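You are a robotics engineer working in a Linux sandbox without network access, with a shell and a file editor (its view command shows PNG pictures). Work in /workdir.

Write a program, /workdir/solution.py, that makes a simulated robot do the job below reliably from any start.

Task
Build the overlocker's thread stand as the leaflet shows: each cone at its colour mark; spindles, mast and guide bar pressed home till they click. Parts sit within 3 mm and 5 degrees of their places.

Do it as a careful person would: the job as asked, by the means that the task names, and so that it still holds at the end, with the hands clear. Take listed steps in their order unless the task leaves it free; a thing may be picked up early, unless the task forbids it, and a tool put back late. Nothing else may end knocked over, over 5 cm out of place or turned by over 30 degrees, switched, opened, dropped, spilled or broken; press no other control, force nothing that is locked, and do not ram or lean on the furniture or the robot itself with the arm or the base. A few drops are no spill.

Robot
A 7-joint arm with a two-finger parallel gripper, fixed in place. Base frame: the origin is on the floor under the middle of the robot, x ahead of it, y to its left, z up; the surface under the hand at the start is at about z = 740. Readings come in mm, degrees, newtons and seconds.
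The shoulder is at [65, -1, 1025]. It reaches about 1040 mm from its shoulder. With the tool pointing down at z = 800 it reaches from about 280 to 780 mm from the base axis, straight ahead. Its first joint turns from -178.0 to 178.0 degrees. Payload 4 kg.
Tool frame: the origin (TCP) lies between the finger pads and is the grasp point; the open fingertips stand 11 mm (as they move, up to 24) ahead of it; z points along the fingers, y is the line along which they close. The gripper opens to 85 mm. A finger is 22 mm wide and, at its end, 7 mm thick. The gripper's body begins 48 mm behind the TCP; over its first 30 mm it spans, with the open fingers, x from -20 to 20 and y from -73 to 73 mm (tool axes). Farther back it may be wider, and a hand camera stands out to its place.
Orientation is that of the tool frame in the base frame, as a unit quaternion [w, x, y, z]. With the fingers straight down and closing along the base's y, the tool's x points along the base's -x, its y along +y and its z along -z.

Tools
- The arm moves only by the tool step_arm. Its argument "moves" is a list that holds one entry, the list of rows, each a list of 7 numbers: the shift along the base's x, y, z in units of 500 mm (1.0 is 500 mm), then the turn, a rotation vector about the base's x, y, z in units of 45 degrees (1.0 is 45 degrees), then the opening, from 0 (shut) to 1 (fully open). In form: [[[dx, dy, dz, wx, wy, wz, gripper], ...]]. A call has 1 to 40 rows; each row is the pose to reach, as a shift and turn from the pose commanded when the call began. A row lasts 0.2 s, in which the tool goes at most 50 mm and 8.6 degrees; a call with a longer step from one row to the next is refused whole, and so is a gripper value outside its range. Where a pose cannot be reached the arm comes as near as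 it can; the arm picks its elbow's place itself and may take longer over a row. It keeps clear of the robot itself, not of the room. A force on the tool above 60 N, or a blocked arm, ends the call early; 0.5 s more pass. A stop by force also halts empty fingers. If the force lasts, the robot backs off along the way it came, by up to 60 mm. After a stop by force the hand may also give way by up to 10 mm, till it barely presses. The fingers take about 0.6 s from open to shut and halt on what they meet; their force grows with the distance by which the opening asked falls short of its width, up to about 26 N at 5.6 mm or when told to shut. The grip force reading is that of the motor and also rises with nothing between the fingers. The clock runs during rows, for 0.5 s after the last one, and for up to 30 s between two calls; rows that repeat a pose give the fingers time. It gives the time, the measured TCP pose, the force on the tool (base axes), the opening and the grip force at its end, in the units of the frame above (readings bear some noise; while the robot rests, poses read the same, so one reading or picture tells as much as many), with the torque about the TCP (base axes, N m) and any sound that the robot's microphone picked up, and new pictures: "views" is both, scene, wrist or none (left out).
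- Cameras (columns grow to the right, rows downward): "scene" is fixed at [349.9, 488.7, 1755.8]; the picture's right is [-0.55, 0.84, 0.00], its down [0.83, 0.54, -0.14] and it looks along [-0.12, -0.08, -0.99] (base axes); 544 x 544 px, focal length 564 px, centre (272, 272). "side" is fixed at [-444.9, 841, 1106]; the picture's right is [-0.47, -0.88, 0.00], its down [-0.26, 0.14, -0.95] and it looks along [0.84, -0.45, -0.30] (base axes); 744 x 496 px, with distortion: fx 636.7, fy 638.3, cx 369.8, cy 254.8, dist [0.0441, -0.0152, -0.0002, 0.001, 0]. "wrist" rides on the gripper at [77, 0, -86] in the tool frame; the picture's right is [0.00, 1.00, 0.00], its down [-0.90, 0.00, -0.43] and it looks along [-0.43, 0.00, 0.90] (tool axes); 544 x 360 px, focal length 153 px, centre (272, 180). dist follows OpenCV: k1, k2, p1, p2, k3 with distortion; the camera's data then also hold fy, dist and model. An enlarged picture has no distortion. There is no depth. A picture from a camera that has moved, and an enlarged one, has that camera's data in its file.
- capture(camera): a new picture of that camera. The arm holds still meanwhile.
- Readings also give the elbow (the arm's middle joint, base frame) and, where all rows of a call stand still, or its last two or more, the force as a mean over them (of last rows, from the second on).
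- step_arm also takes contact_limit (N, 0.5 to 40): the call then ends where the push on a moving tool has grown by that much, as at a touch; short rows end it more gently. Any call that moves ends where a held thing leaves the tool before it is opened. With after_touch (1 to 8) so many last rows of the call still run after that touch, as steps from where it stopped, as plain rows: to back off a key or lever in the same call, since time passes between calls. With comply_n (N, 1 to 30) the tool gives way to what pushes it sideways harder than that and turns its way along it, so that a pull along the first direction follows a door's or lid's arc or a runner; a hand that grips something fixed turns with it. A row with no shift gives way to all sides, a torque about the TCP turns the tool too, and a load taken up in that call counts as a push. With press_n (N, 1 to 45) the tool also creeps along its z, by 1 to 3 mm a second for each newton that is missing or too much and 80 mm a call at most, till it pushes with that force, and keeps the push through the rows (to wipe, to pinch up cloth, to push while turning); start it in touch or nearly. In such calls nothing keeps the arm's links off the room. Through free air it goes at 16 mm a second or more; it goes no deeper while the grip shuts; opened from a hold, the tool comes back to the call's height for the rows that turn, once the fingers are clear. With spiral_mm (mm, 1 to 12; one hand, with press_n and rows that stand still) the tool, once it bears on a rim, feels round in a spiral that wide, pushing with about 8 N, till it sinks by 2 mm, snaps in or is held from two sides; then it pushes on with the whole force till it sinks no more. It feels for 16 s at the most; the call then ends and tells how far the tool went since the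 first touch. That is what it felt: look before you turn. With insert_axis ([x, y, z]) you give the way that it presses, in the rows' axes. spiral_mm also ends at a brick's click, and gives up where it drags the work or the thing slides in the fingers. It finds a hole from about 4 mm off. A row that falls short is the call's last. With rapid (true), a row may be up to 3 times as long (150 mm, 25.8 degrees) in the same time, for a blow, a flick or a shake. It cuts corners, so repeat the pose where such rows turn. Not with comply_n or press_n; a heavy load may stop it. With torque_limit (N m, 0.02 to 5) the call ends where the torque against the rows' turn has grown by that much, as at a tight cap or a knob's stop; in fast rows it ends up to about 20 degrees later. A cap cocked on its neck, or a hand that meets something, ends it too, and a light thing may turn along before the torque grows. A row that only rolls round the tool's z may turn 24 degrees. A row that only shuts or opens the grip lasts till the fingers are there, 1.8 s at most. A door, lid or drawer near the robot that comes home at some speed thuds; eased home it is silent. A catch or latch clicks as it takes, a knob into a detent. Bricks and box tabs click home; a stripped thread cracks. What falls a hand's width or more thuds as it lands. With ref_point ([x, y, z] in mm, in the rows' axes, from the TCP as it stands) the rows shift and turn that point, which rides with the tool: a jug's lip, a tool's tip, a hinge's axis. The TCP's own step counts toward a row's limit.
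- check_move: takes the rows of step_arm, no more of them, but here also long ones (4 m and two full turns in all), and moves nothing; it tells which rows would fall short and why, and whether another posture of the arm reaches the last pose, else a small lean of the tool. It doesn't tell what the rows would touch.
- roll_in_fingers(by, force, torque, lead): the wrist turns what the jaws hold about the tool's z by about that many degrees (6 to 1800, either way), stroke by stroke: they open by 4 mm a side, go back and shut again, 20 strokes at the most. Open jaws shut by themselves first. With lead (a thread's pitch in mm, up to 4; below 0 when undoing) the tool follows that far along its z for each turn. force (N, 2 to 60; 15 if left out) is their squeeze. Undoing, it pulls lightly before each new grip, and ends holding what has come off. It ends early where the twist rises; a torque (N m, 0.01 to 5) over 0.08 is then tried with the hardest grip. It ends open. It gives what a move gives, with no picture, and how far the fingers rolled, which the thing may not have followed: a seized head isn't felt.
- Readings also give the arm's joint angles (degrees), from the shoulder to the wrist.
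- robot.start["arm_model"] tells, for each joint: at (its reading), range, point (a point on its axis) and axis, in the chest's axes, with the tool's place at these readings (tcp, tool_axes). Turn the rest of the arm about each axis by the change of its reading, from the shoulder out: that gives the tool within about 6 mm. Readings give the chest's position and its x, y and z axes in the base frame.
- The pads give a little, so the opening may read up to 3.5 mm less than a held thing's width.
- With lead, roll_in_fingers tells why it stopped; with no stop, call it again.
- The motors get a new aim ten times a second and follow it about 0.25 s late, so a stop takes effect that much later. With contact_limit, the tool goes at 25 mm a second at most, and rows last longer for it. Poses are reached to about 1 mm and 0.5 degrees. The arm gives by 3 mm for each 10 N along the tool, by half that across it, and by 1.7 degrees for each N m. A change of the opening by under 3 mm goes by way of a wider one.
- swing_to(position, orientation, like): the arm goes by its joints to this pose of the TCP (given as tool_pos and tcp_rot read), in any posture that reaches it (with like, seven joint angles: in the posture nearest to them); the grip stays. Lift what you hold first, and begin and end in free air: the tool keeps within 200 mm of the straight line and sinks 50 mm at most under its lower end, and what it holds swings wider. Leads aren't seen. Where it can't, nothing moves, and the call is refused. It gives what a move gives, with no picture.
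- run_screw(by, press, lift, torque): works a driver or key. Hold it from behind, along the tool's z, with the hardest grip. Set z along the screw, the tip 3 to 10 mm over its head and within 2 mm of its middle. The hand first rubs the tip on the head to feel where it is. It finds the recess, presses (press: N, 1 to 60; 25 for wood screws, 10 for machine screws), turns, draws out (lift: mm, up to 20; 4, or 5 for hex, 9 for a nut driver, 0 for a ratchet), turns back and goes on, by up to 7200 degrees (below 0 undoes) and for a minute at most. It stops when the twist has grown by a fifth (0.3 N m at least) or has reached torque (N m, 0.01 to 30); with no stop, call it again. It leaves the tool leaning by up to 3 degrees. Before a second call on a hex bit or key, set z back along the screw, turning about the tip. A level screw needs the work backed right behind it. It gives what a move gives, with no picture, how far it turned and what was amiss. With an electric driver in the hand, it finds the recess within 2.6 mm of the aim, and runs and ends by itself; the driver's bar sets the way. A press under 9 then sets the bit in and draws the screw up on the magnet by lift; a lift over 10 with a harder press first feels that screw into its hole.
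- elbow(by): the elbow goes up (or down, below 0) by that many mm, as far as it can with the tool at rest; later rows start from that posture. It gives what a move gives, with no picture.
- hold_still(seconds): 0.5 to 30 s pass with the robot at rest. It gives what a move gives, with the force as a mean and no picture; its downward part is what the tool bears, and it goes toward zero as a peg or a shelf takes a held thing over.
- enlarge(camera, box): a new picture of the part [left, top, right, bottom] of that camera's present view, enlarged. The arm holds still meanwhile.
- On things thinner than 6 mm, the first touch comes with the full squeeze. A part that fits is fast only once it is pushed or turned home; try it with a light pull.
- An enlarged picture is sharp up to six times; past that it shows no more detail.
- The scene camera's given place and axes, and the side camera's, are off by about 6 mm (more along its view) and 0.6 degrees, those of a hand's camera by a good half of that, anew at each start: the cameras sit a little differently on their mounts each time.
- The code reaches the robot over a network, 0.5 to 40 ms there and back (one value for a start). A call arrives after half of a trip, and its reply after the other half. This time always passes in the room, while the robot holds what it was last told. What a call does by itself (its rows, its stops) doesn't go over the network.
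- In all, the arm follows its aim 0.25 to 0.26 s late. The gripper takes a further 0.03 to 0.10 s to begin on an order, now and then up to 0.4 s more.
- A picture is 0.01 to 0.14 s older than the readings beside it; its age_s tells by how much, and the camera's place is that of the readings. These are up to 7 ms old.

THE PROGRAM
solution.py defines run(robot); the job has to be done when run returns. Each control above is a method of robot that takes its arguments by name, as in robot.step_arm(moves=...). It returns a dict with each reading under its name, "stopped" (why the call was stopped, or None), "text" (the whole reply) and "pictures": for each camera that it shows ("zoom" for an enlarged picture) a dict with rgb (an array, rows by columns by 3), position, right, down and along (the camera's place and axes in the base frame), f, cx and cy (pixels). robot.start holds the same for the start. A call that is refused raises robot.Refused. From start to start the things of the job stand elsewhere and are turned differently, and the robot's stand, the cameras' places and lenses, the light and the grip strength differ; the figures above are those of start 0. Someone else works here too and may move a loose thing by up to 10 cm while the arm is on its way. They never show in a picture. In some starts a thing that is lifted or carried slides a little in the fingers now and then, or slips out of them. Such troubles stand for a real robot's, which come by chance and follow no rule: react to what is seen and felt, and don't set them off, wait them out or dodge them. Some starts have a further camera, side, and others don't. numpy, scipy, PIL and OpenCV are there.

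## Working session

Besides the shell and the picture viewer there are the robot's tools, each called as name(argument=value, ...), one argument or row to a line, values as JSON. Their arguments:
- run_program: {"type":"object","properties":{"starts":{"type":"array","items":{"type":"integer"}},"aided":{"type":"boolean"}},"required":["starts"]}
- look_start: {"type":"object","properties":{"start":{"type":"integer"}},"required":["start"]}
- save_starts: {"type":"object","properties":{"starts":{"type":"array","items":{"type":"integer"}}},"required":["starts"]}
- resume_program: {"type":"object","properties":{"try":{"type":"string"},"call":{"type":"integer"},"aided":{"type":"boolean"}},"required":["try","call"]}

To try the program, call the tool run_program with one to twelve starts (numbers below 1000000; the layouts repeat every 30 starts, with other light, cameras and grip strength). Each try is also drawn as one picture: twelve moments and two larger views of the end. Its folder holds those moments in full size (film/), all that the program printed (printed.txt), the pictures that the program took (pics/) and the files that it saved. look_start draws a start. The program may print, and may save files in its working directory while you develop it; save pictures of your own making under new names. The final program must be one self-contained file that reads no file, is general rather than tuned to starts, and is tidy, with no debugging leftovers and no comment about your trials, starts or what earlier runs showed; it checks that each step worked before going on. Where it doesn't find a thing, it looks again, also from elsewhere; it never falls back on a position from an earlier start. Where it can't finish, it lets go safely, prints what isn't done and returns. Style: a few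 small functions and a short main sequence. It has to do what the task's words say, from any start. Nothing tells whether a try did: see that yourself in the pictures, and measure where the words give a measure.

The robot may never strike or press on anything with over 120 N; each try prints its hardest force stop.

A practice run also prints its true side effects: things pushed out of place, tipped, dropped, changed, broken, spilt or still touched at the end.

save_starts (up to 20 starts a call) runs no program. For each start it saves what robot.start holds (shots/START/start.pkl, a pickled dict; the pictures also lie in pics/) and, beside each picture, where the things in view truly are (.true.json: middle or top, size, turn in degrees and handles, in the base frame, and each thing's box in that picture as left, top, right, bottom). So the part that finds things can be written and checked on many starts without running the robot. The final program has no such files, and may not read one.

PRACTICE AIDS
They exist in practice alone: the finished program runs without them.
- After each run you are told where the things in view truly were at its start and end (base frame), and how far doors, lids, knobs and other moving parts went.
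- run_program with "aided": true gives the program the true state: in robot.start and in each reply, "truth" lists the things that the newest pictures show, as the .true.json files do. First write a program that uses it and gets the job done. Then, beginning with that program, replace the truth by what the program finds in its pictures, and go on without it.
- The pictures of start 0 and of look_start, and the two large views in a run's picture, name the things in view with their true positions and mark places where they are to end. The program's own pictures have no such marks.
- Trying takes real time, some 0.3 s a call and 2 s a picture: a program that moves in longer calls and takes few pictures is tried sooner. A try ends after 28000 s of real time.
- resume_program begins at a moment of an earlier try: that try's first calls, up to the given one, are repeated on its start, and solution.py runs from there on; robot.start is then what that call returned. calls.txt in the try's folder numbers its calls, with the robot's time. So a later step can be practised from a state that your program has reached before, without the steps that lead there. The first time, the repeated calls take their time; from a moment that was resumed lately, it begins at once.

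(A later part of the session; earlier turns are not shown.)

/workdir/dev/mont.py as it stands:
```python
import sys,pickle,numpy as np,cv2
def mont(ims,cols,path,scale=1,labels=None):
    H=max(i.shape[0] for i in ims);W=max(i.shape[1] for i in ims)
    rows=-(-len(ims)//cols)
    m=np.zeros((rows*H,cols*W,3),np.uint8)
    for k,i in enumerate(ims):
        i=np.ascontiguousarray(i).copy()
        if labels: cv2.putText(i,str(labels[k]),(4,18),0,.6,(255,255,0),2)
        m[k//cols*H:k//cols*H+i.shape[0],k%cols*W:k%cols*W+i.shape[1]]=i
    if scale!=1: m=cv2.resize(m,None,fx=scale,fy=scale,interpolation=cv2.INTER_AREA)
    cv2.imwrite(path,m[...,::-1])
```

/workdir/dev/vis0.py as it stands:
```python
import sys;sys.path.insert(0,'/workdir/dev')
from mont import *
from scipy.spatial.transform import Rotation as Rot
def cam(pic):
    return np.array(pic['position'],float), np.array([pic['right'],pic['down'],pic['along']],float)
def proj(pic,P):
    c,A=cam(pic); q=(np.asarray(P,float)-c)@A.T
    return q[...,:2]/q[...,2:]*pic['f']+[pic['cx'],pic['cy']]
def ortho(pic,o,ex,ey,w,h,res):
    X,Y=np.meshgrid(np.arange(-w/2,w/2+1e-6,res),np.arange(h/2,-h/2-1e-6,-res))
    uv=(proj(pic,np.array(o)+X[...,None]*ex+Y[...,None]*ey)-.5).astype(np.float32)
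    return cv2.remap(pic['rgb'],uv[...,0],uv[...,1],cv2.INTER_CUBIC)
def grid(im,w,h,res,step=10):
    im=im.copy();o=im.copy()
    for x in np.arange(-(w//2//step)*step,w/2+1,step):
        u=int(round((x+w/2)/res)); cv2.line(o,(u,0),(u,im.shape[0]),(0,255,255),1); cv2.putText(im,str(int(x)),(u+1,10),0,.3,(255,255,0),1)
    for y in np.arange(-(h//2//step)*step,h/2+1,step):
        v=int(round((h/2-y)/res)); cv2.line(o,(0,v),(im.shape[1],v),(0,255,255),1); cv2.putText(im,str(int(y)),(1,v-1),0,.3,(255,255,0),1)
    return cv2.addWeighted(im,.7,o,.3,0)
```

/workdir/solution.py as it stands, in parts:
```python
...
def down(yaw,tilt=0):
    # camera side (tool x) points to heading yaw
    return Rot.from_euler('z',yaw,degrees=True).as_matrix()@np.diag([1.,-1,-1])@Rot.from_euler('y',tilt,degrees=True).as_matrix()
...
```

```bash
cd /workdir; cat > dev/cal0.py <<'E'
import sys;sys.path.insert(0,'/workdir/dev')
from vis0 import *
from scipy.optimize import least_squares
L=pickle.load(open(sys.argv[1],'rb'))
L=[l for l in L if 'read' in l]
for l in L:
    c,A=cam(l['pic']); print(l['tag'],np.round(l['R'].T@(c-l['p']),2),np.round(A@l['R'],4).tolist(), l['pic']['f'])
b=[t for t in L[0]['truth'] if 'base' in t['name']][0]
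def outline(d):
    P=[];T=[]
    a=np.linspace(0,2*np.pi,24,endpoint=False)
    for x in (-d[1],-d[0],d[0],d[1]):
        P.append(np.c_[x+d[2]*np.cos(a),d[2]*np.sin(a),0*a]);T.append(np.c_[-np.sin(a),np.cos(a),0*a])
    def line(p,q,n):
        t=np.linspace(.1,.9,n)[:,None];p=np.array([*p,0.]);q=np.array([*q,0.]);P.append(p+t*(q-p));T.append(np.tile((q-p)/np.linalg.norm(q-p),(n,1)))
    w,h=d[3],d[4]
    line((-w,-h),(w,-h),6);line((w,-h),(w,h),6);line((w,h),(-w,h),6);line((-w,h),(-w,-h),6)
    line((-160,40),(160,40),30);line((160,-40),(160,40),10);line((-160,-40),(-160,40),10)
    for x in (-d[1],-d[0],d[0],d[1]):
        line((x-20,-d[5]),(x+20,-d[5]),6)
    return np.vstack(P),np.vstack(T)
d0=np.array([50,125,5.4,7.4,5.4,29.])
def pr(x,pic,P):
    c,A=cam(pic); c=c+A.T@x[:3]; A=Rot.from_rotvec(x[3:6],degrees=True).as_matrix()@A
    W=P@Rot.from_euler('z',x[9],degrees=True).as_matrix().T+x[6:9]
    q=(W-c)@A.T
    return q[:,:2]/q[:,2:]*pic['f']*(1+x[10]/100)+[pic['cx'],pic['cy']]
x=np.array([0,0,0,0,0,0,*b['centre'][:2],764,b['yaw'],0,*d0],float)
free=[0,1,2,3,4,5,6,7,9]
for it,reach in enumerate([8,8,5,3,2,2,2,2,2]):
    if it==6: free=[0,1,2,3,4,5,6,7,8,9]
    if it==7: free=list(range(17))
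    obs=[]
    for l in L:
        pic=l['pic'];P,T=outline(x[11:]);uv=pr(x,pic,P);t=pr(x,pic,P+.1*T)-uv;t/=np.linalg.norm(t,axis=1)[:,None];n=np.c_[-t[:,1],t[:,0]]
        r=reach*pic['f']/400
        s=np.arange(-r,r+.01,.5);g=(uv[:,None]+s[None,:,None]*n[:,None]-.5).astype(np.float32)
        im=cv2.GaussianBlur(pic['rgb'].astype(np.float32),(0,0),.8)
        f=lambda g: cv2.remap(im,g[...,0],g[...,1],cv2.INTER_LINEAR,borderMode=cv2.BORDER_REPLICATE)
        nn=n[:,None].astype(np.float32)
        G=np.linalg.norm(f(g+nn)-f(g-nn),axis=2)
        k=G[:,1:-1].argmax(1)+1;i=np.arange(len(k));a_,b_,c_=G[i,k-1],G[i,k],G[i,k+1]
        off=s[k]+.5*np.clip(.5*(a_-c_)/np.minimum(a_-2*b_+c_,-1e-6),-1,1)
        ok=(b_>20)&(b_>=a_)&(b_>=c_)&(uv>3).all(1)&(uv<[541,357]).all(1)
        obs.append((pic,ok,uv+off[:,None]*n,n))
    def res(v,split=False):
        y=x.copy();y[free]=v;P,T=outline(y[11:])
        R=[((pr(y,pic,P)-tg)*n).sum(1)[ok] for pic,ok,tg,n in obs]
        return R if split else np.concatenate(R)
    sol=least_squares(res,x[free],loss='cauchy',f_scale=max(.4,reach/4));x[free]=sol.x
    print(np.round(x,2).tolist());print('   ',[ (len(r),round(float(np.median(np.abs(r))),2)) for r in res(sol.x,True)])
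# per-view residual shift of the base in mm
for (pic,ok,tg,n),l in zip(obs,L):
    P,T=outline(x[11:])
    def rr(v):
        y=x.copy();y[[6,7,8,9]]+=v;return ((pr(y,pic,P)-tg)*n).sum(1)[ok]
    print(l['tag'],np.round(least_squares(rr,np.zeros(4),loss='cauchy',f_scale=.4).x,2))
E
python3 dev/cal0.py runs/004_start3/log.pkl
```

```text
0 -60 200 0 25 [ 77.59  -0.18 -86.21] [[-0.0009, 1.0, 0.0008], [-0.9024, -0.0005, -0.431], [-0.431, -0.0012, 0.9024]] 417.3
0 -40 120 0 25 [ 77.35  -0.56 -86.44] [[-0.0005, 1.0, -0.0011], [-0.9023, -0.0009, -0.4309], [-0.431, 0.0007, 0.9024]] 378.3
0 -110 120 0 0 [ 77.57  -0.53 -86.34] [[-0.002, 1.0, -0.0012], [-0.9018, -0.0024, -0.4322], [-0.4322, 0.0002, 0.9019]] 379.4
0 -40 150 0 40 [ 77.22  -0.27 -86.15] [[-0.0012, 1.0, -0.0008], [-0.9022, -0.0013, -0.4312], [-0.4312, 0.0002, 0.9022]] 378.3
60 -40 150 70 0 [ 77.42   0.42 -86.58] [[-0.0028, 1.0001, -0.0], [-0.903, -0.0024, -0.4297], [-0.4298, -0.0012, 0.9029]] 417.3
30 -40 150 70 20 [ 77.63   0.22 -86.2 ] [[-0.0025, 1.0, 0.0001], [-0.9026, -0.0021, -0.4305], [-0.4305, -0.0013, 0.9026]] 417.3
-60 -40 150 -70 0 [ 76.67  -0.36 -86.29] [[-0.0016, 1.0, -0.001], [-0.9023, -0.0018, -0.4312], [-0.4312, 0.0001, 0.9022]] 417.3
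-30 -40 150 -70 20 [ 76.6   -0.6  -86.37] [[-0.0008, 1.0, -0.0005], [-0.9027, -0.001, -0.4304], [-0.4304, 0.0, 0.9027]] 417.3
0 -40 80 0 25 [ 77.58  -0.37 -86.21] [[-0.0018, 1.0, -0.0011], [-0.9022, -0.0021, -0.4314], [-0.4314, 0.0002, 0.9022]] 695.6
[1.46, -2.74, 7.1, 0.18, -0.28, 0.16, 607.43, 149.75, 764.0, -93.85, 0.0, 50.0, 125.0, 5.4, 7.4, 5.4, 29.0]
    [(163, 0.63), (150, 0.61), (55, 0.38), (150, 0.72), (91, 0.49), (108, 0.46), (73, 0.72), (88, 0.46), (79, 0.47)]
[1.53, -2.88, 7.33, 0.22, -0.27, 0.14, 607.41, 149.75, 764.0, -93.86, 0.0, 50.0, 125.0, 5.4, 7.4, 5.4, 29.0]
    [(189, 0.37), (184, 0.52), (116, 0.31), (189, 0.37), (105, 0.4), (109, 0.37), (104, 0.33), (107, 0.29), (100, 0.25)]
[1.51, -2.89, 7.37, 0.22, -0.27, 0.13, 607.41, 149.75, 764.0, -93.86, 0.0, 50.0, 125.0, 5.4, 7.4, 5.4, 29.0]
    [(188, 0.36), (184, 0.5), (115, 0.26), (186, 0.32), (105, 0.39), (108, 0.31), (104, 0.31), (107, 0.28), (100, 0.19)]
[1.48, -2.88, 7.41, 0.22, -0.28, 0.13, 607.41, 149.76, 764.0, -93.86, 0.0, 50.0, 125.0, 5.4, 7.4, 5.4, 29.0]
    [(188, 0.36), (182, 0.47), (115, 0.27), (186, 0.34), (105, 0.36), (108, 0.32), (104, 0.33), (107, 0.27), (100, 0.2)]
[1.48, -2.85, 7.45, 0.21, -0.28, 0.13, 607.41, 149.76, 764.0, -93.86, 0.0, 50.0, 125.0, 5.4, 7.4, 5.4, 29.0]
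    [(187, 0.37), (166, 0.42), (115, 0.29), (172, 0.33), (105, 0.37), (108, 0.31), (104, 0.29), (107, 0.28), (100, 0.24)]
[1.46, -2.86, 7.45, 0.21, -0.28, 0.13, 607.41, 149.76, 764.0, -93.86, 0.0, 50.0, 125.0, 5.4, 7.4, 5.4, 29.0]
    [(186, 0.38), (165, 0.4), (115, 0.29), (172, 0.29), (105, 0.38), (108, 0.3), (104, 0.3), (107, 0.28), (100, 0.23)]
[1.46, -2.86, 7.48, 0.21, -0.28, 0.13, 607.42, 149.76, 763.93, -93.86, 0.0, 50.0, 125.0, 5.4, 7.4, 5.4, 29.0]
    [(186, 0.39), (166, 0.41), (115, 0.3), (172, 0.3), (105, 0.38), (108, 0.3), (104, 0.3), (107, 0.28), (100, 0.23)]
[1.5, -2.8, 7.13, 0.2, -0.27, 0.14, 607.43, 149.76, 763.87, -93.86, 0.24, 50.0, 124.02, 5.23, 7.17, 5.16, 29.19]
    [(186, 0.18), (165, 0.22), (115, 0.12), (173, 0.2), (105, 0.17), (108, 0.15), (104, 0.14), (107, 0.14), (100, 0.33)]
[1.55, -2.82, 7.16, 0.2, -0.26, 0.14, 607.42, 149.75, 763.86, -93.87, 0.24, 50.0, 123.91, 5.23, 7.18, 5.17, 29.19]
    [(188, 0.19), (183, 0.21), (119, 0.12), (186, 0.19), (105, 0.16), (108, 0.14), (104, 0.17), (107, 0.15), (100, 0.41)]
0 -60 200 0 25 [ 0.13 -0.06  0.02  0.01]
0 -40 120 0 25 [-0.15 -0.06  0.07  0.01]
0 -110 120 0 0 [-0.   -0.    0.02 -0.02]
0 -40 150 0 40 [-0.08  0.03 -0.25  0.03]
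60 -40 150 70 0 [-0.05 -0.04  0.39 -0.04]
30 -40 150 70 20 [ 0.01  0.21 -0.06 -0.02]
-60 -40 150 -70 0 [-0.06  0.06  0.22  0.  ]
-30 -40 150 -70 20 [ 0.13 -0.01 -0.32  0.04]
0 -40 80 0 25 [ 0.11  0.01 -0.34  0.01]
```

```bash
cd /workdir; python3 -c "
import sys,json;sys.path.insert(0,'dev')
from vis0 import *
ims=[]
for i in range(20):
    s=pickle.load(open(f'shots/{i}/start.pkl','rb'))
    b=[x for x in json.load(open(f'shots/{i}/pics/000_scene.true.json'))['things'] if 'base' in x['name']][0]
    y=np.radians(b['yaw']); ex=np.array([np.cos(y),np.sin(y),0]); ey=np.array([-np.sin(y),np.cos(y),0])
    B=np.array([*b['centre'][:2],740.])
    ims.append(grid(ortho(s['pictures']['scene'],B,ex,ey,900,640,2.2),900,640,2.2,100))
mont(ims,4,'pics/a.png',labels=list(range(20)) )
"
```

```text
(no output)
```

View /workdir/pics/a.png

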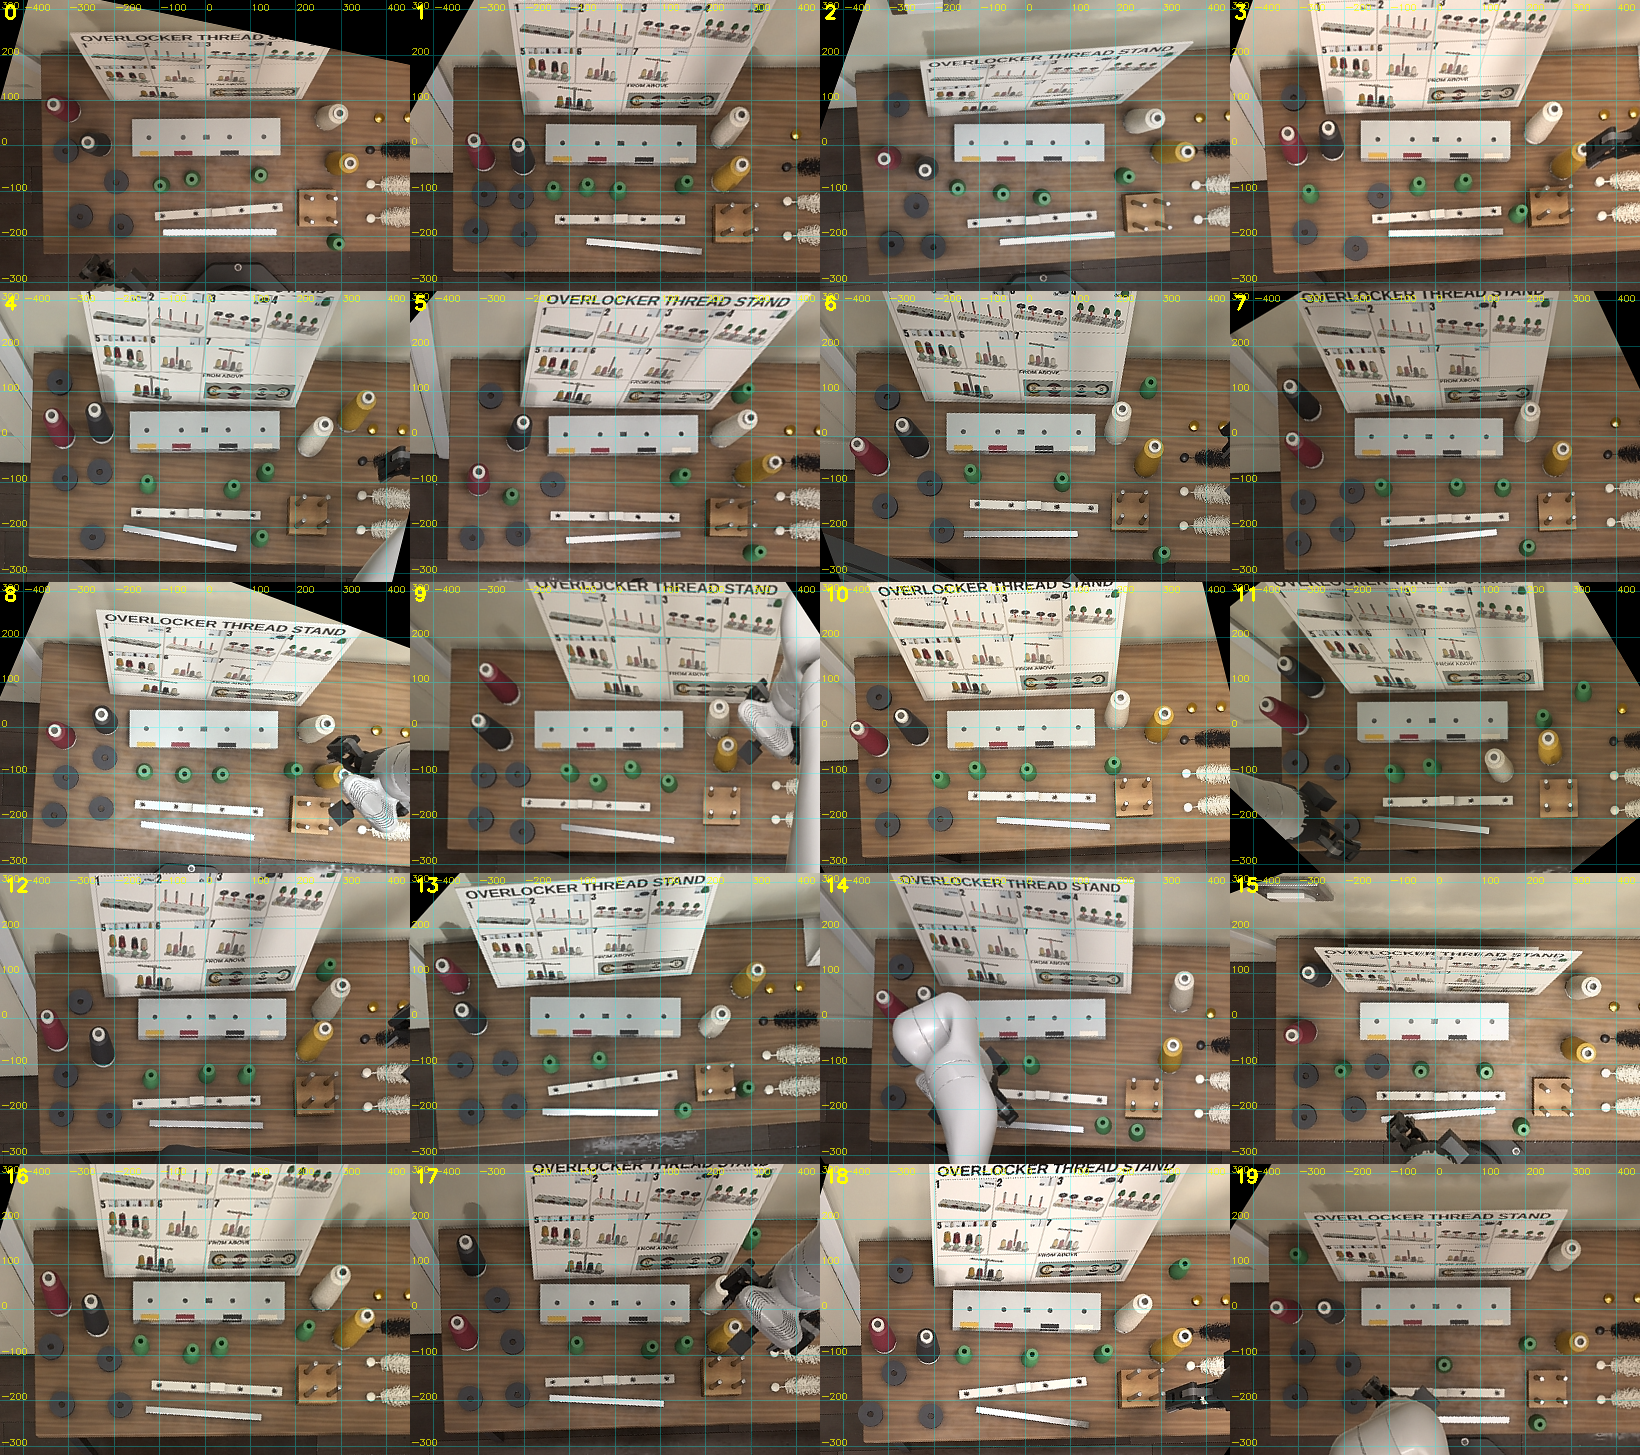

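```bash
mkdir -p /workdir/src; cd /workdir; cat > src/10_geometry.py <<'E'
"""Builds the overlocker's thread stand: spindles, felt pads, adapters, cones, mast, guide bar.

Lengths are in mm, angles in degrees, poses are 4 x 4 matrices in the robot's base frame.
Parts are found by matching the edges of their shapes in the hand camera's pictures.
"""
import itertools
from dataclasses import dataclass

import cv2
import numpy as np
from scipy import fft, ndimage
from scipy.spatial.transform import Rotation

X, Y, Z = np.eye(3)
inv, norm = np.linalg.inv, np.linalg.norm


class Trouble(Exception):
    """A step did not work out."""


# ---------------------------------------------------------------- geometry

def pose(place=(0, 0, 0), turn=(0, 0, 0)):
    """The pose with that origin and rotation vector."""
    T = np.eye(4)
    T[:3, :3] = Rotation.from_rotvec(np.array(turn, float), degrees=True).as_matrix()
    T[:3, 3] = place
    return T


def apply(T, points):
    return np.asarray(points, float) @ T[:3, :3].T + T[:3, 3]


def rotvec(T):
    return Rotation.from_matrix(T[:3, :3]).as_rotvec(degrees=True)


def bearing(v):
    return np.degrees(np.arctan2(v[1], v[0]))


def wrap(angle):
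    return (angle + 180) % 360 - 180


def unit(v):
    return v / np.maximum(norm(v, axis=-1, keepdims=True), 1e-9)


def lean(T):
    """The angle between a pose's z axis and the vertical."""
    return np.degrees(np.arccos(np.clip(T[2, 2], -1, 1)))


def raised(T, by):
    return pose(by * Z) @ T


E
cat > src/20_shapes.py <<'E'
# ---------------------------------------------------------------- shapes
# An edge is a row of (point, tangent, normal of one face, normal of the other face).

def circle(r, z, faces=((0, 1), (0, 1)), x=0, y=0):
    """A level rim; its faces' normals are given as (outward, upward)."""
    a = np.linspace(0, 2 * np.pi, int(20 + 1.5 * r), endpoint=False)
    out = np.c_[np.cos(a), np.sin(a), 0 * a]
    return np.stack([out * r + (x, y, z), np.cross(Z, out)] + [out * s + Z * u for s, u in faces], 1)


def line(a, b, faces=(Z, Z)):
    a, b = np.array(a, float), np.array(b, float)
    count = int(6 + norm(b - a) / 8)
    return np.array([[a + (b - a) * t, unit(b - a), *faces] for t in (np.arange(count) + 1) / (count + 1)])


def rectangle(w, d, z, x=0, y=0, normal=Z):
    corners = [(x + i * w / 2, y + j * d / 2, z) for i, j in ((-1, -1), (1, -1), (1, 1), (-1, 1))]
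    return np.vstack([line(corners[k - 1], corners[k], (normal, normal)) for k in range(4)])


def cuboid(w, d, h, z=0):
    size, edges = np.array([w, d, h]) / 2, []
    for (a, b, c), i, j in itertools.product(((X, Y, Z), (Y, Z, X), (Z, X, Y)), (-1, 1), (-1, 1)):
        middle = (i * b + j * c) * size + (z + h / 2) * Z
        edges.append(line(middle - a * size, middle + a * size, (i * b, j * c)))
    return np.vstack(edges)


class Shape:
    """A part in its own frame: origin in the middle of its foot, z up as it stands when built in."""

    def __init__(self, size, edges, flanks=()):
        self.size, self.edges, self.round = np.array(size, float), np.vstack(edges), len(flanks) > 0
        self.flanks = np.array([(r0 + (r1 - r0) * t, z0 + (z1 - z0) * t, (r1 - r0) / (z1 - z0), side)
                                for r0, z0, r1, z1 in flanks for side in (-1, 1)
                                for t in np.linspace(0.1, 0.9, int(3 + (z1 - z0) / 4))]).reshape(-1, 4)

    def outline(self, eye):
        """Points and tangents of the edges and silhouettes that face an eye in the part's frame."""
        points, tangents = self.edges[:, 0], self.edges[:, 1]
        facing = (np.einsum('nkj,nj->nk', self.edges[:, 2:], unit(eye - points)) > 0.03).any(1)
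        r, z, slope, side = self.flanks.T
        cos = (r + slope * (eye[2] - z)) / max(norm(eye[:2]), 1e-6)
        a = np.arctan2(eye[1], eye[0]) + side * np.arccos(np.clip(cos, -1, 1))
        out, seen = np.c_[np.cos(a), np.sin(a), 0 * a], abs(cos) < 0.9
        return (np.vstack([points[facing], (out * r[:, None] + Z * z[:, None])[seen]]),
                np.vstack([tangents[facing], unit(out * slope[:, None] + Z)[seen]]))

    def corners(self):
        return np.array(list(itertools.product((-0.5, 0.5), (-0.5, 0.5), (0, 1)))) * self.size


TOP, FOOT, UNDER = ((0, 1), (1, 0)), ((0, -1), (1, 0)), ((0, -1), (0, -1))
HOLES = (-124, -50, 50, 124)
BASE_TOP, MARK_Y = 24, -34.2
SHAPES = {
    'base': Shape((320, 80, BASE_TOP),
                  [rectangle(320, 80, BASE_TOP), rectangle(14.4, 10.4, BASE_TOP)]
                  + [circle(5.2, BASE_TOP, x=x) for x in HOLES]
                  + [rectangle(40, 10, BASE_TOP + 0.3, x, MARK_Y) for x in HOLES]),
    'block': Shape((78, 78, 22), [rectangle(78, 78, 22)]
                   + [circle(6, 22, x=x, y=y) for x in (-24, 24) for y in (-24, 24)]),
    'spindle': Shape((10, 10, 74), [circle(4.7, 73.2, TOP), circle(4.7, 0.8, FOOT)], [(5, 2, 5, 72)]),
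    'pad': Shape((54, 54, 8), [circle(27, 8, TOP), circle(27, 0, FOOT), circle(6, 7)], [(27, 0, 27, 8)]),
    'adapter': Shape((38, 38, 34),
                     [circle(12.5, 34, TOP), circle(5.5, 34), circle(19, 0, FOOT), circle(5.5, 0, UNDER)],
                     [(19, 0, 19, 13), (19, 13, 12.5, 34)]),
    'cone': Shape((52, 52, 108), [circle(12, 108, TOP), circle(7, 108), circle(19, 98, ((1, 0), (1, 0))),
                                  circle(25, 0, FOOT)], [(26, 10, 19.5, 97)]),
    'mast': Shape((14, 10, 250), [cuboid(14, 10, 250)]),
    'bar': Shape((280, 18, 20), [cuboid(280, 18, 10), rectangle(32, 18, 19.5)]
                 + [circle(6.3, 10.3, x=x) for x in HOLES]),
}


E
cat > dev/over.py <<'E'
import sys;sys.path.insert(0,'/workdir/dev')
from vis0 import *
exec(open('/workdir/src/10_geometry.py').read()); exec(open('/workdir/src/20_shapes.py').read())
L=pickle.load(open('runs/003_start0/log.pkl','rb'))
ims=[];
for i,P,w,h in [(22,(220,795,740),70,130),(23,(245,535,740),70,60),(21,(449,292,744),70,100),(21,(549,294,740),70,130),(24,(117,535,740),70,50)]:
    pic=L[i]['pic'];P=np.array(P,float)
    d=unit((P-pic['position'])*[1,1,0]); ex=np.cross(d,Z)
    ims.append(grid(ortho(pic,P+50*Z,ex,Z,80,150,.2),80,150,.2))
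mont(ims,5,'pics/a.png',.85)
E
python3 dev/over.py
```

```text
(no output)
```

View /workdir/pics/a.png

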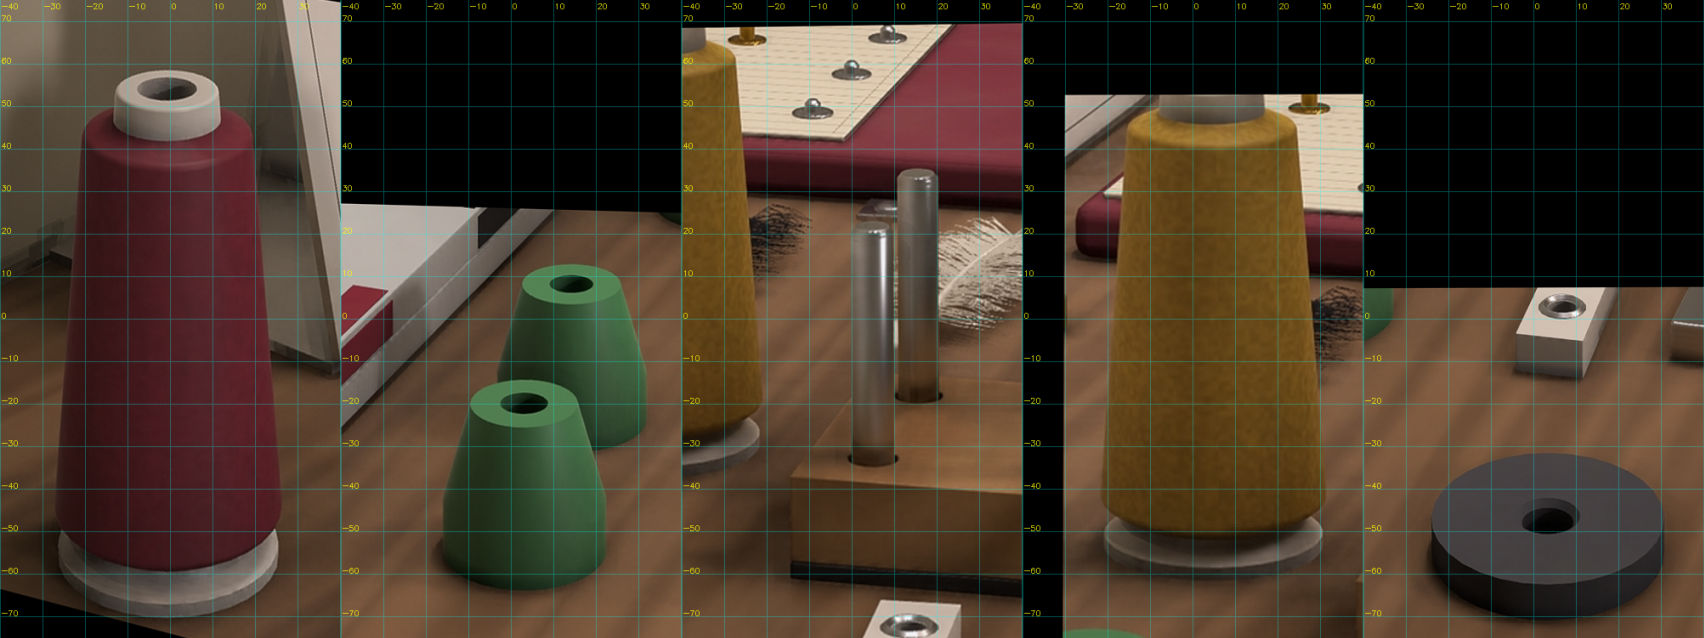

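```bash
cd /workdir; cat > src/30_hand.py <<'E'
# ---------------------------------------------------------------- the hand's form

def fingertip(opening):
    """How far the fingertips stand ahead of the TCP."""
    return np.interp(opening, (0, 15, 38, 54, 70, 85), (24, 24.2, 22.9, 20.3, 15.8, 10.6))


def hand_boxes(opening):
    """Boxes (low corner, high corner) in the tool frame that hold the hand."""
    h, tip = opening / 2, fingertip(opening)
    finger = np.array([((-11, h, tip - 38), (11, h + 7.5, tip)),
                       ((-8, h, tip - 38), (8, h + 14, tip - 7)),
                       ((-19, h, tip - 50), (19, h + 24, tip - 37)),
                       ((-19, 0.7 * h, tip - 62), (19, h + 32, tip - 46)),
                       ((-19, 0.4 * h, -55), (19, h / 2 + 50, tip - 60))])
    body = [((-20, -30, -95), (20, 30, -48)), ((-20, -70, -95), (20, 70, -55)), ((-38, -38, -142), (38, 38, -86)),
            ((-58, -20, -112), (-30, 20, -68)), ((-42, -42, -330), (42, 42, -142)),
            ((38, -46, -162), (92, 46, -138)), ((66, -16, -112), (103, 16, -72))]
    return np.vstack([finger, np.sort(finger * (1, -1, 1), axis=1), body])


def box_points(boxes, spacing=8):
    """Points on the boxes' faces."""
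    points = []
    for low, high in boxes:
        grid = np.array(list(itertools.product(*(np.linspace(a, b, int((b - a) / spacing) + 2)
                                                 for a, b in zip(low, high)))))
        points.append(grid[((grid == low) | (grid == high)).any(1)])
    return np.vstack(points)


def hand_pose(place, heading, tilt):
    """The closing axis level, the camera's side toward heading, the fingers tilted that way from straight down."""
    return pose(place, heading * Z) @ pose(turn=180 * X) @ pose(turn=tilt * Y)


E
cat > src/40_vision.py <<'E'
# ---------------------------------------------------------------- pictures

def camera_pose(data):
    T = np.eye(4)
    T[:3, :3] = Rotation.from_matrix(np.array([data['right'], data['down'], data['along']]).T).as_matrix()
    T[:3, 3] = data['position']
    return T


class Picture:
    """A picture with its camera's pose, and with the hand's pose if it is the hand camera's."""

    def __init__(self, data, correction=np.eye(4), tool=None, opening=85):
        self.given = camera_pose(data)
        self.camera = self.given @ correction
        self.f, self.centre = data['f'], np.array([data['cx'], data['cy']])
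        self.tool, self.opening = tool, opening
        self.rgb = cv2.GaussianBlur(np.asarray(data['rgb'], np.float32), (0, 0), 0.8)
        self.slopes = np.gradient(self.rgb, axis=(1, 0))

    def project(self, points, camera=None):
        local = apply(inv(self.camera if camera is None else camera), points)
        return local[..., :2] / np.maximum(local[..., 2:], 1) * self.f + self.centre

    def read(self, image, pixels):
        pixels = np.atleast_2d(pixels - 0.5).astype(np.float32)
        return cv2.remap(image, pixels[..., 0], pixels[..., 1], cv2.INTER_LINEAR, borderMode=cv2.BORDER_REPLICATE)

    def shows(self, points):
        """Which points lie within the picture and not behind the hand."""
        pixels = self.project(points)
        shown = ((pixels > 3) & (pixels < np.array(self.rgb.shape[1::-1]) - 3)).all(-1)
        if self.tool is not None:
            eye = apply(inv(self.tool), self.camera[:3, 3])
            rays = apply(inv(self.tool), points) - eye + 1e-6
            for low, high in hand_boxes(self.opening)[:-3]:
                a, b = (low - eye) / rays, (high - eye) / rays
                shown &= np.minimum(a, b).max(-1) > np.clip(np.maximum(a, b).min(-1), 0, 1) - 1e-9
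        return shown

    def colour(self, points):
        """The median colour at those of the points that it shows."""
        points = points[self.shows(points)]
        return np.median(self.read(self.rgb, self.project(points)[None])[0], 0) if len(points) else np.full(3, np.nan)

    def pixel_size(self, point):
        return apply(inv(self.camera), point)[2] / self.f

    def edges_near(self, pixels, normals, reach):
        """For each pixel, how far along its normal the best edge lies, and whether there is one."""
        steps = np.arange(-int(2 * reach) - 1, int(2 * reach) + 2) / 2
        grid = pixels[:, None] + steps[:, None] * normals[:, None]
        gx, gy = (self.read(slope, grid) for slope in self.slopes)
        nx, ny = normals.T[:, :, None, None]
        across, along = norm(gx * nx + gy * ny, axis=2), norm(gx * ny - gy * nx, axis=2)
        before, here, after = across[:, :-2], across[:, 1:-1], across[:, 2:]
        floor = 1.2 + 0.012 * norm(self.read(self.rgb, grid), axis=2)
        good = (here >= before) & (here >= after) & (across > np.maximum(floor, 1.8 * along))[:, 1:-1]
        best = np.argmax(good * np.sqrt(here) / (1 + (steps[1:-1] / reach) ** 2), axis=1)
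        before, here, after, good = (v[np.arange(len(best)), best] for v in (before, here, after, good))
        return steps[best + 1] + 0.25 * (after - before) / np.maximum(2 * here - before - after, 1e-6) * good, good


def fit(pictures, shape, model, spread, reach):
    """Moves a shape till its outline lies on the pictures' edges.

    model(x, picture) gives the camera's and the shape's pose; x starts at 0, and spread is how far each
    entry may be off. Returns x, the share of the shown outline that met an edge, and the share shown.
    """
    x, spread = np.zeros(len(spread)), np.array(spread, float)
    for width in (reach, reach, reach / 2, reach / 2, reach / 4, 0, 0, 0):
        rows, gaps, tolerances, shown, total = [], [], [], 0, 0
        for picture in pictures:
            def pixels(values, points):
                camera, place = model(values, picture)
                return picture.project(apply(place, points), camera)

            camera, place = model(x, picture)
            points, tangents = shape.outline(apply(inv(place), camera[:3, 3]))
            seen = picture.shows(apply(picture.camera @ inv(camera) @ place, points))
            shown, total, points, tangents = shown + seen.sum(), total + len(seen), points[seen], tangents[seen]
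            if not seen.any():
                continue
            at, size = pixels(x, points), picture.pixel_size(apply(place, points.mean(0)))
            normals = unit(pixels(x, points + 0.1 * tangents) - at)[:, ::-1] * (1, -1)
            gap, good = picture.edges_near(at, normals, max(width / size, 0.6 / size, 2))
            slopes = [((pixels(x + 0.01 * step, points) - at) * normals).sum(1) * 100 for step in np.eye(len(x))]
            rows.append(np.array(slopes).T[good])
            gaps.append(gap[good])
            tolerances.append(np.full(good.sum(), max(0.4 * width / size, 0.25 / size, 0.6)))
        if sum(map(len, gaps)) < 8:
            return x, 0.0, shown / total
        rows, gaps, tolerances, change = np.vstack(rows), np.hstack(gaps), np.hstack(tolerances), 0 * x
        for _ in range(5):
            weights = 0.3 / (1 + ((gaps - rows @ change) / tolerances) ** 2) ** 2
            change = np.linalg.solve(rows.T * weights @ rows + np.diag(spread ** -2),
                                     rows.T * weights @ gaps - x / spread ** 2)
        x = x + change
    return x, np.sum(abs(gaps - rows @ change) < 2 * tolerances) / shown, shown / total


def fit_resting(picture, shape, guess, reach=4):
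    """Refines the pose of a thing that can only shift and turn on the level."""
    middle = apply(guess, shape.size[2] / 2 * Z)

    def place(x):
        return pose(middle + (x[0], x[1], 0), x[2] * Z) @ pose(-middle) @ guess

    turn = 1e-3 if shape.round and lean(guess) % 179 < 1 else 5
    x, quality, shown = fit([picture], shape, lambda x, p: (p.camera, place(x)), (10, 10, turn), reach)
    return place(x), quality, shown


def propose(picture, shape, rest, level, window, half, angles, count):
    """The likeliest poses of a shape in a window, by correlating edge directions on the level of its top.

    window is a level pose on the table, half its half size, rest the shape's pose relative to the table.
    """
    cell = max(1.3, picture.pixel_size(window[:3, 3]))
    xs, ys = (np.arange(-h, h, cell) for h in np.add(half, max(shape.size) / 2))
    grid = apply(window, np.stack([*np.meshgrid(xs, ys), np.full((len(ys), len(xs)), level)], -1))
    flat = cv2.GaussianBlur(np.log(picture.read(picture.rgb, picture.project(grid)) + 15), (0, 0), 0.8)
    gy, gx = np.gradient(flat, axis=(0, 1))
    shown = picture.shows(grid[::4, ::4]).repeat(4, 0).repeat(4, 1)[:len(ys), :len(xs)]
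    field = ((gx + 1j * gy) ** 2).sum(2) / ((gx ** 2 + gy ** 2).sum(2) + 0.002) * shown
    size = [fft.next_fast_len(n) for n in field.shape]
    spectrum, scores = fft.fft2(field.astype(np.complex64), size), np.full(field.shape, -1.0)
    turns, middle = np.zeros(field.shape), pose(-apply(rest, shape.size[2] / 2 * Z) * (1, 1, 0)) @ rest
    for angle in angles:
        place = pose(turn=angle * Z) @ middle
        points, tangents = shape.outline(apply(inv(place), 3000 * Z))
        points, tangents = apply(place, points), tangents @ place[:3, :3].T
        near = (abs(points[:, 2] - level) < 12) & (abs(tangents[:, 2]) < 0.5)
        kernel, (columns, rows) = np.zeros(size, np.complex64), np.round(points[near, :2] / cell).astype(int).T
        np.add.at(kernel, (rows, columns), -(tangents[near] @ (1, 1j, 0)) ** 2 / near.sum())
        score = fft.ifft2(spectrum * np.conj(fft.fft2(kernel))).real[:len(ys), :len(xs)]
        turns[score > scores] = angle
        scores = np.maximum(scores, score)
    scores *= np.outer(abs(ys) <= half[1], abs(xs) <= half[0])
    rows, columns = np.nonzero((scores == ndimage.maximum_filter(scores, int(14 / cell))) & (scores > 0.25))
    return [window @ pose((xs[columns[k]], ys[rows[k]], 0), turns[rows[k], columns[k]] * Z) @ middle
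            for k in np.argsort(-scores[rows, columns])[:count]]


E
cat > src/50_arm.py <<'E'
# ---------------------------------------------------------------- the arm

class Arm:
    """The robot's controls in terms of poses."""

    def __init__(self, robot):
        self.robot, self.opening, self.clicks, self.correction = robot, 85, 0, np.eye(4)
        self.note(robot.start)
        self.wrist_data = robot.start['pictures']['wrist']
        self.mount = inv(self.tool) @ camera_pose(self.wrist_data)
        model = robot.start['arm_model']
        shoulder, elbow, wrist = np.array(model['point'])[[1, 3, 5]]
        self.shoulder = np.add(robot.start['chest position'], [*model['point'][0][:2], shoulder[2]])
        self.span, self.hand_length = norm(elbow - shoulder) + norm(wrist - elbow), norm(model['tcp'] - wrist)

    def note(self, reply):
        self.reply, self.width, self.force = reply, reply['grip_width'], np.array(reply['wrist_force'])
        self.tool = pose(reply['tool_pos'])
        self.tool[:3, :3] = Rotation.from_quat(np.roll(reply['tcp_rot'], -1)).as_matrix()
        self.clicks += 'click' in reply['text']
        return reply['stopped']

    def outward(self, point):
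        return bearing(point - self.shoulder)

    def reaches(self, T):
        wrist = T[:3, 3] - self.hand_length * T[:3, 2]
        return (280 < norm(wrist - self.shoulder) < self.span - 18 and norm((wrist - self.shoulder)[:2]) > 150
                and abs(wrap(bearing(T[:3, 1]) + 90 - self.outward(wrist))) < 125)

    def follow(self, waypoints, step=40, **options):
        """Moves straight from pose to pose; tells whether it was stopped."""
        path, last = [], self.tool
        for T in waypoints:
            shift, turn = T[:3, 3] - last[:3, 3], rotvec(T @ inv(last))
            count = int(max(norm(shift) / step, norm(turn) / 7)) + 1
            for k in range(1, count + 1):
                path.append(pose(turn=turn * k / count) @ last)
                path[-1][:3, 3] = last[:3, 3] + shift * k / count
            last = T
        while path:
            count = next((k for k, T in enumerate(path[:39]) if norm(rotvec(T @ inv(self.tool))) > 120), 39)
            rows = [[*(T[:3, 3] - self.tool[:3, 3]) / 500, *rotvec(T @ inv(self.tool)) / 45, self.opening / 85]
                    for T in path[:count]]
            path = path[count:]
            if self.note(self.robot.step_arm(moves=[np.array(rows + rows[-1:]).tolist()], views='none', **options)):
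                return True
        return False

    def settle(self, T):
        """Takes out what is left between the measured pose and T."""
        for _ in range(3):
            if norm(T[:3, 3] - self.tool[:3, 3]) < 0.3 and norm(rotvec(T @ inv(self.tool))) < 0.2:
                return
            self.follow([T])

    def grip(self, opening):
        self.opening = float(np.clip(opening, 0, 85))
        self.follow([self.tool] * 3)

    def swing(self, T):
        """Goes to T in an upright posture."""
        like = [self.outward(T[:3, 3]), 15, 0, 100, 0, 50, 0]
        turn = np.roll(Rotation.from_matrix(T[:3, :3]).as_quat(), 1)
        self.note(self.robot.swing_to(position=T[:3, 3].tolist(), orientation=turn.tolist(), like=like))

    def look(self, points):
        """An enlarged picture of these points from the hand camera."""
        data = self.wrist_data
        size = np.array(data['rgb'].shape[1::-1])
        local = apply(inv(self.tool @ self.mount @ self.correction), points)
        pixels = local[:, :2] / np.maximum(local[:, 2:], 20) * data['f'] + (data['cx'], data['cy'])
        pixels = np.clip(pixels, 0, size)
        half = size / 2 * np.clip(np.max(np.ptp(pixels, axis=0) / size), 1 / 6, 0.9)
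        middle = np.clip((pixels.min(0) + pixels.max(0)) / 2, half, size - half)
        reply = self.robot.enlarge(camera='wrist', box=[int(v) for v in (*(middle - half), *(middle + half))])
        return Picture(reply['pictures']['zoom'], self.correction, self.tool, self.width)


E
cat > dev/t3.py <<'E'
import pickle
LOG=[]
_look=Arm.look
def look(self,points,tag=''):
    r=self.robot
    class W:
        def enlarge(s,**k):
            s.reply=r.enlarge(**k); return s.reply
    self.robot=w=W()
    p=_look(self,points); self.robot=r
    LOG.append(dict(tag=tag,pic=w.reply['pictures']['zoom'],tool=self.tool,width=self.width,truth=w.reply.get('truth')))
    return p
Arm.look=look
def view_pose(arm,point,distance,heading,tilt):
    T=hand_pose((0,0,0),heading,tilt)
    ray=T[:3,:3]@unit(np.array([-0.18,0,1]))
    T[:3,3]=point-ray*distance-T[:3,:3]@arm.mount[:3,3]
    return T
def run(robot):
    arm=Arm(robot)
    b=[t for t in robot.start['truth'] if 'base' in t['name']][0]
    B=pose([*b['centre'][:2],740],b['yaw']*Z); out=b['yaw']+90
    arm.swing(hand_pose(apply(B,(0,-220,280)),out,15))
    def ring(p,r): return apply(B,np.array(p)+np.array([(r,0,0),(-r,0,0),(0,r,0),(0,-r,0)]))
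    for h,t,d,y in [(0,15,300,0),(60,25,230,0),(-60,25,230,0),(0,35,200,0)]:
        T=view_pose(arm,apply(B,(0,y,24)),d,out+h,t)
        print(arm.reaches(T),arm.follow([T]),np.round(T[:3,3]-arm.tool[:3,3],1),arm.reply['joint angles'])
        arm.look(apply(B,SHAPES['base'].corners()),'cal')
    T=view_pose(arm,apply(B,(0,100,120)),400,out,45)
    print(arm.reaches(T),arm.follow([T]),np.round(T[:3,3]-arm.tool[:3,3],1),arm.reply['joint angles'])
    arm.look(apply(B,[(-250,40,0),(250,40,0),(-250,170,300),(250,170,300)]),'leaf')
    for p in [(-270,-150,0),(-270,40,0),(0,-160,0),(270,-150,0),(270,40,0)]:
        P=apply(B,p)
        for t in (15,20,25,30,35,40):
            T=view_pose(arm,P,360,arm.outward(P) if 0 else out,t)
            if arm.reaches(T): break
        print(p,t,arm.follow([T]),np.round(T[:3,3]-arm.tool[:3,3],1),arm.reply['joint angles'])
        arm.look(ring(p,160),'survey')
    pickle.dump(dict(log=LOG,start=robot.start),open('log.pkl','wb'))
E
cat src/[1-5]*.py dev/t3.py > solution.py
```

```text
(no output)
```

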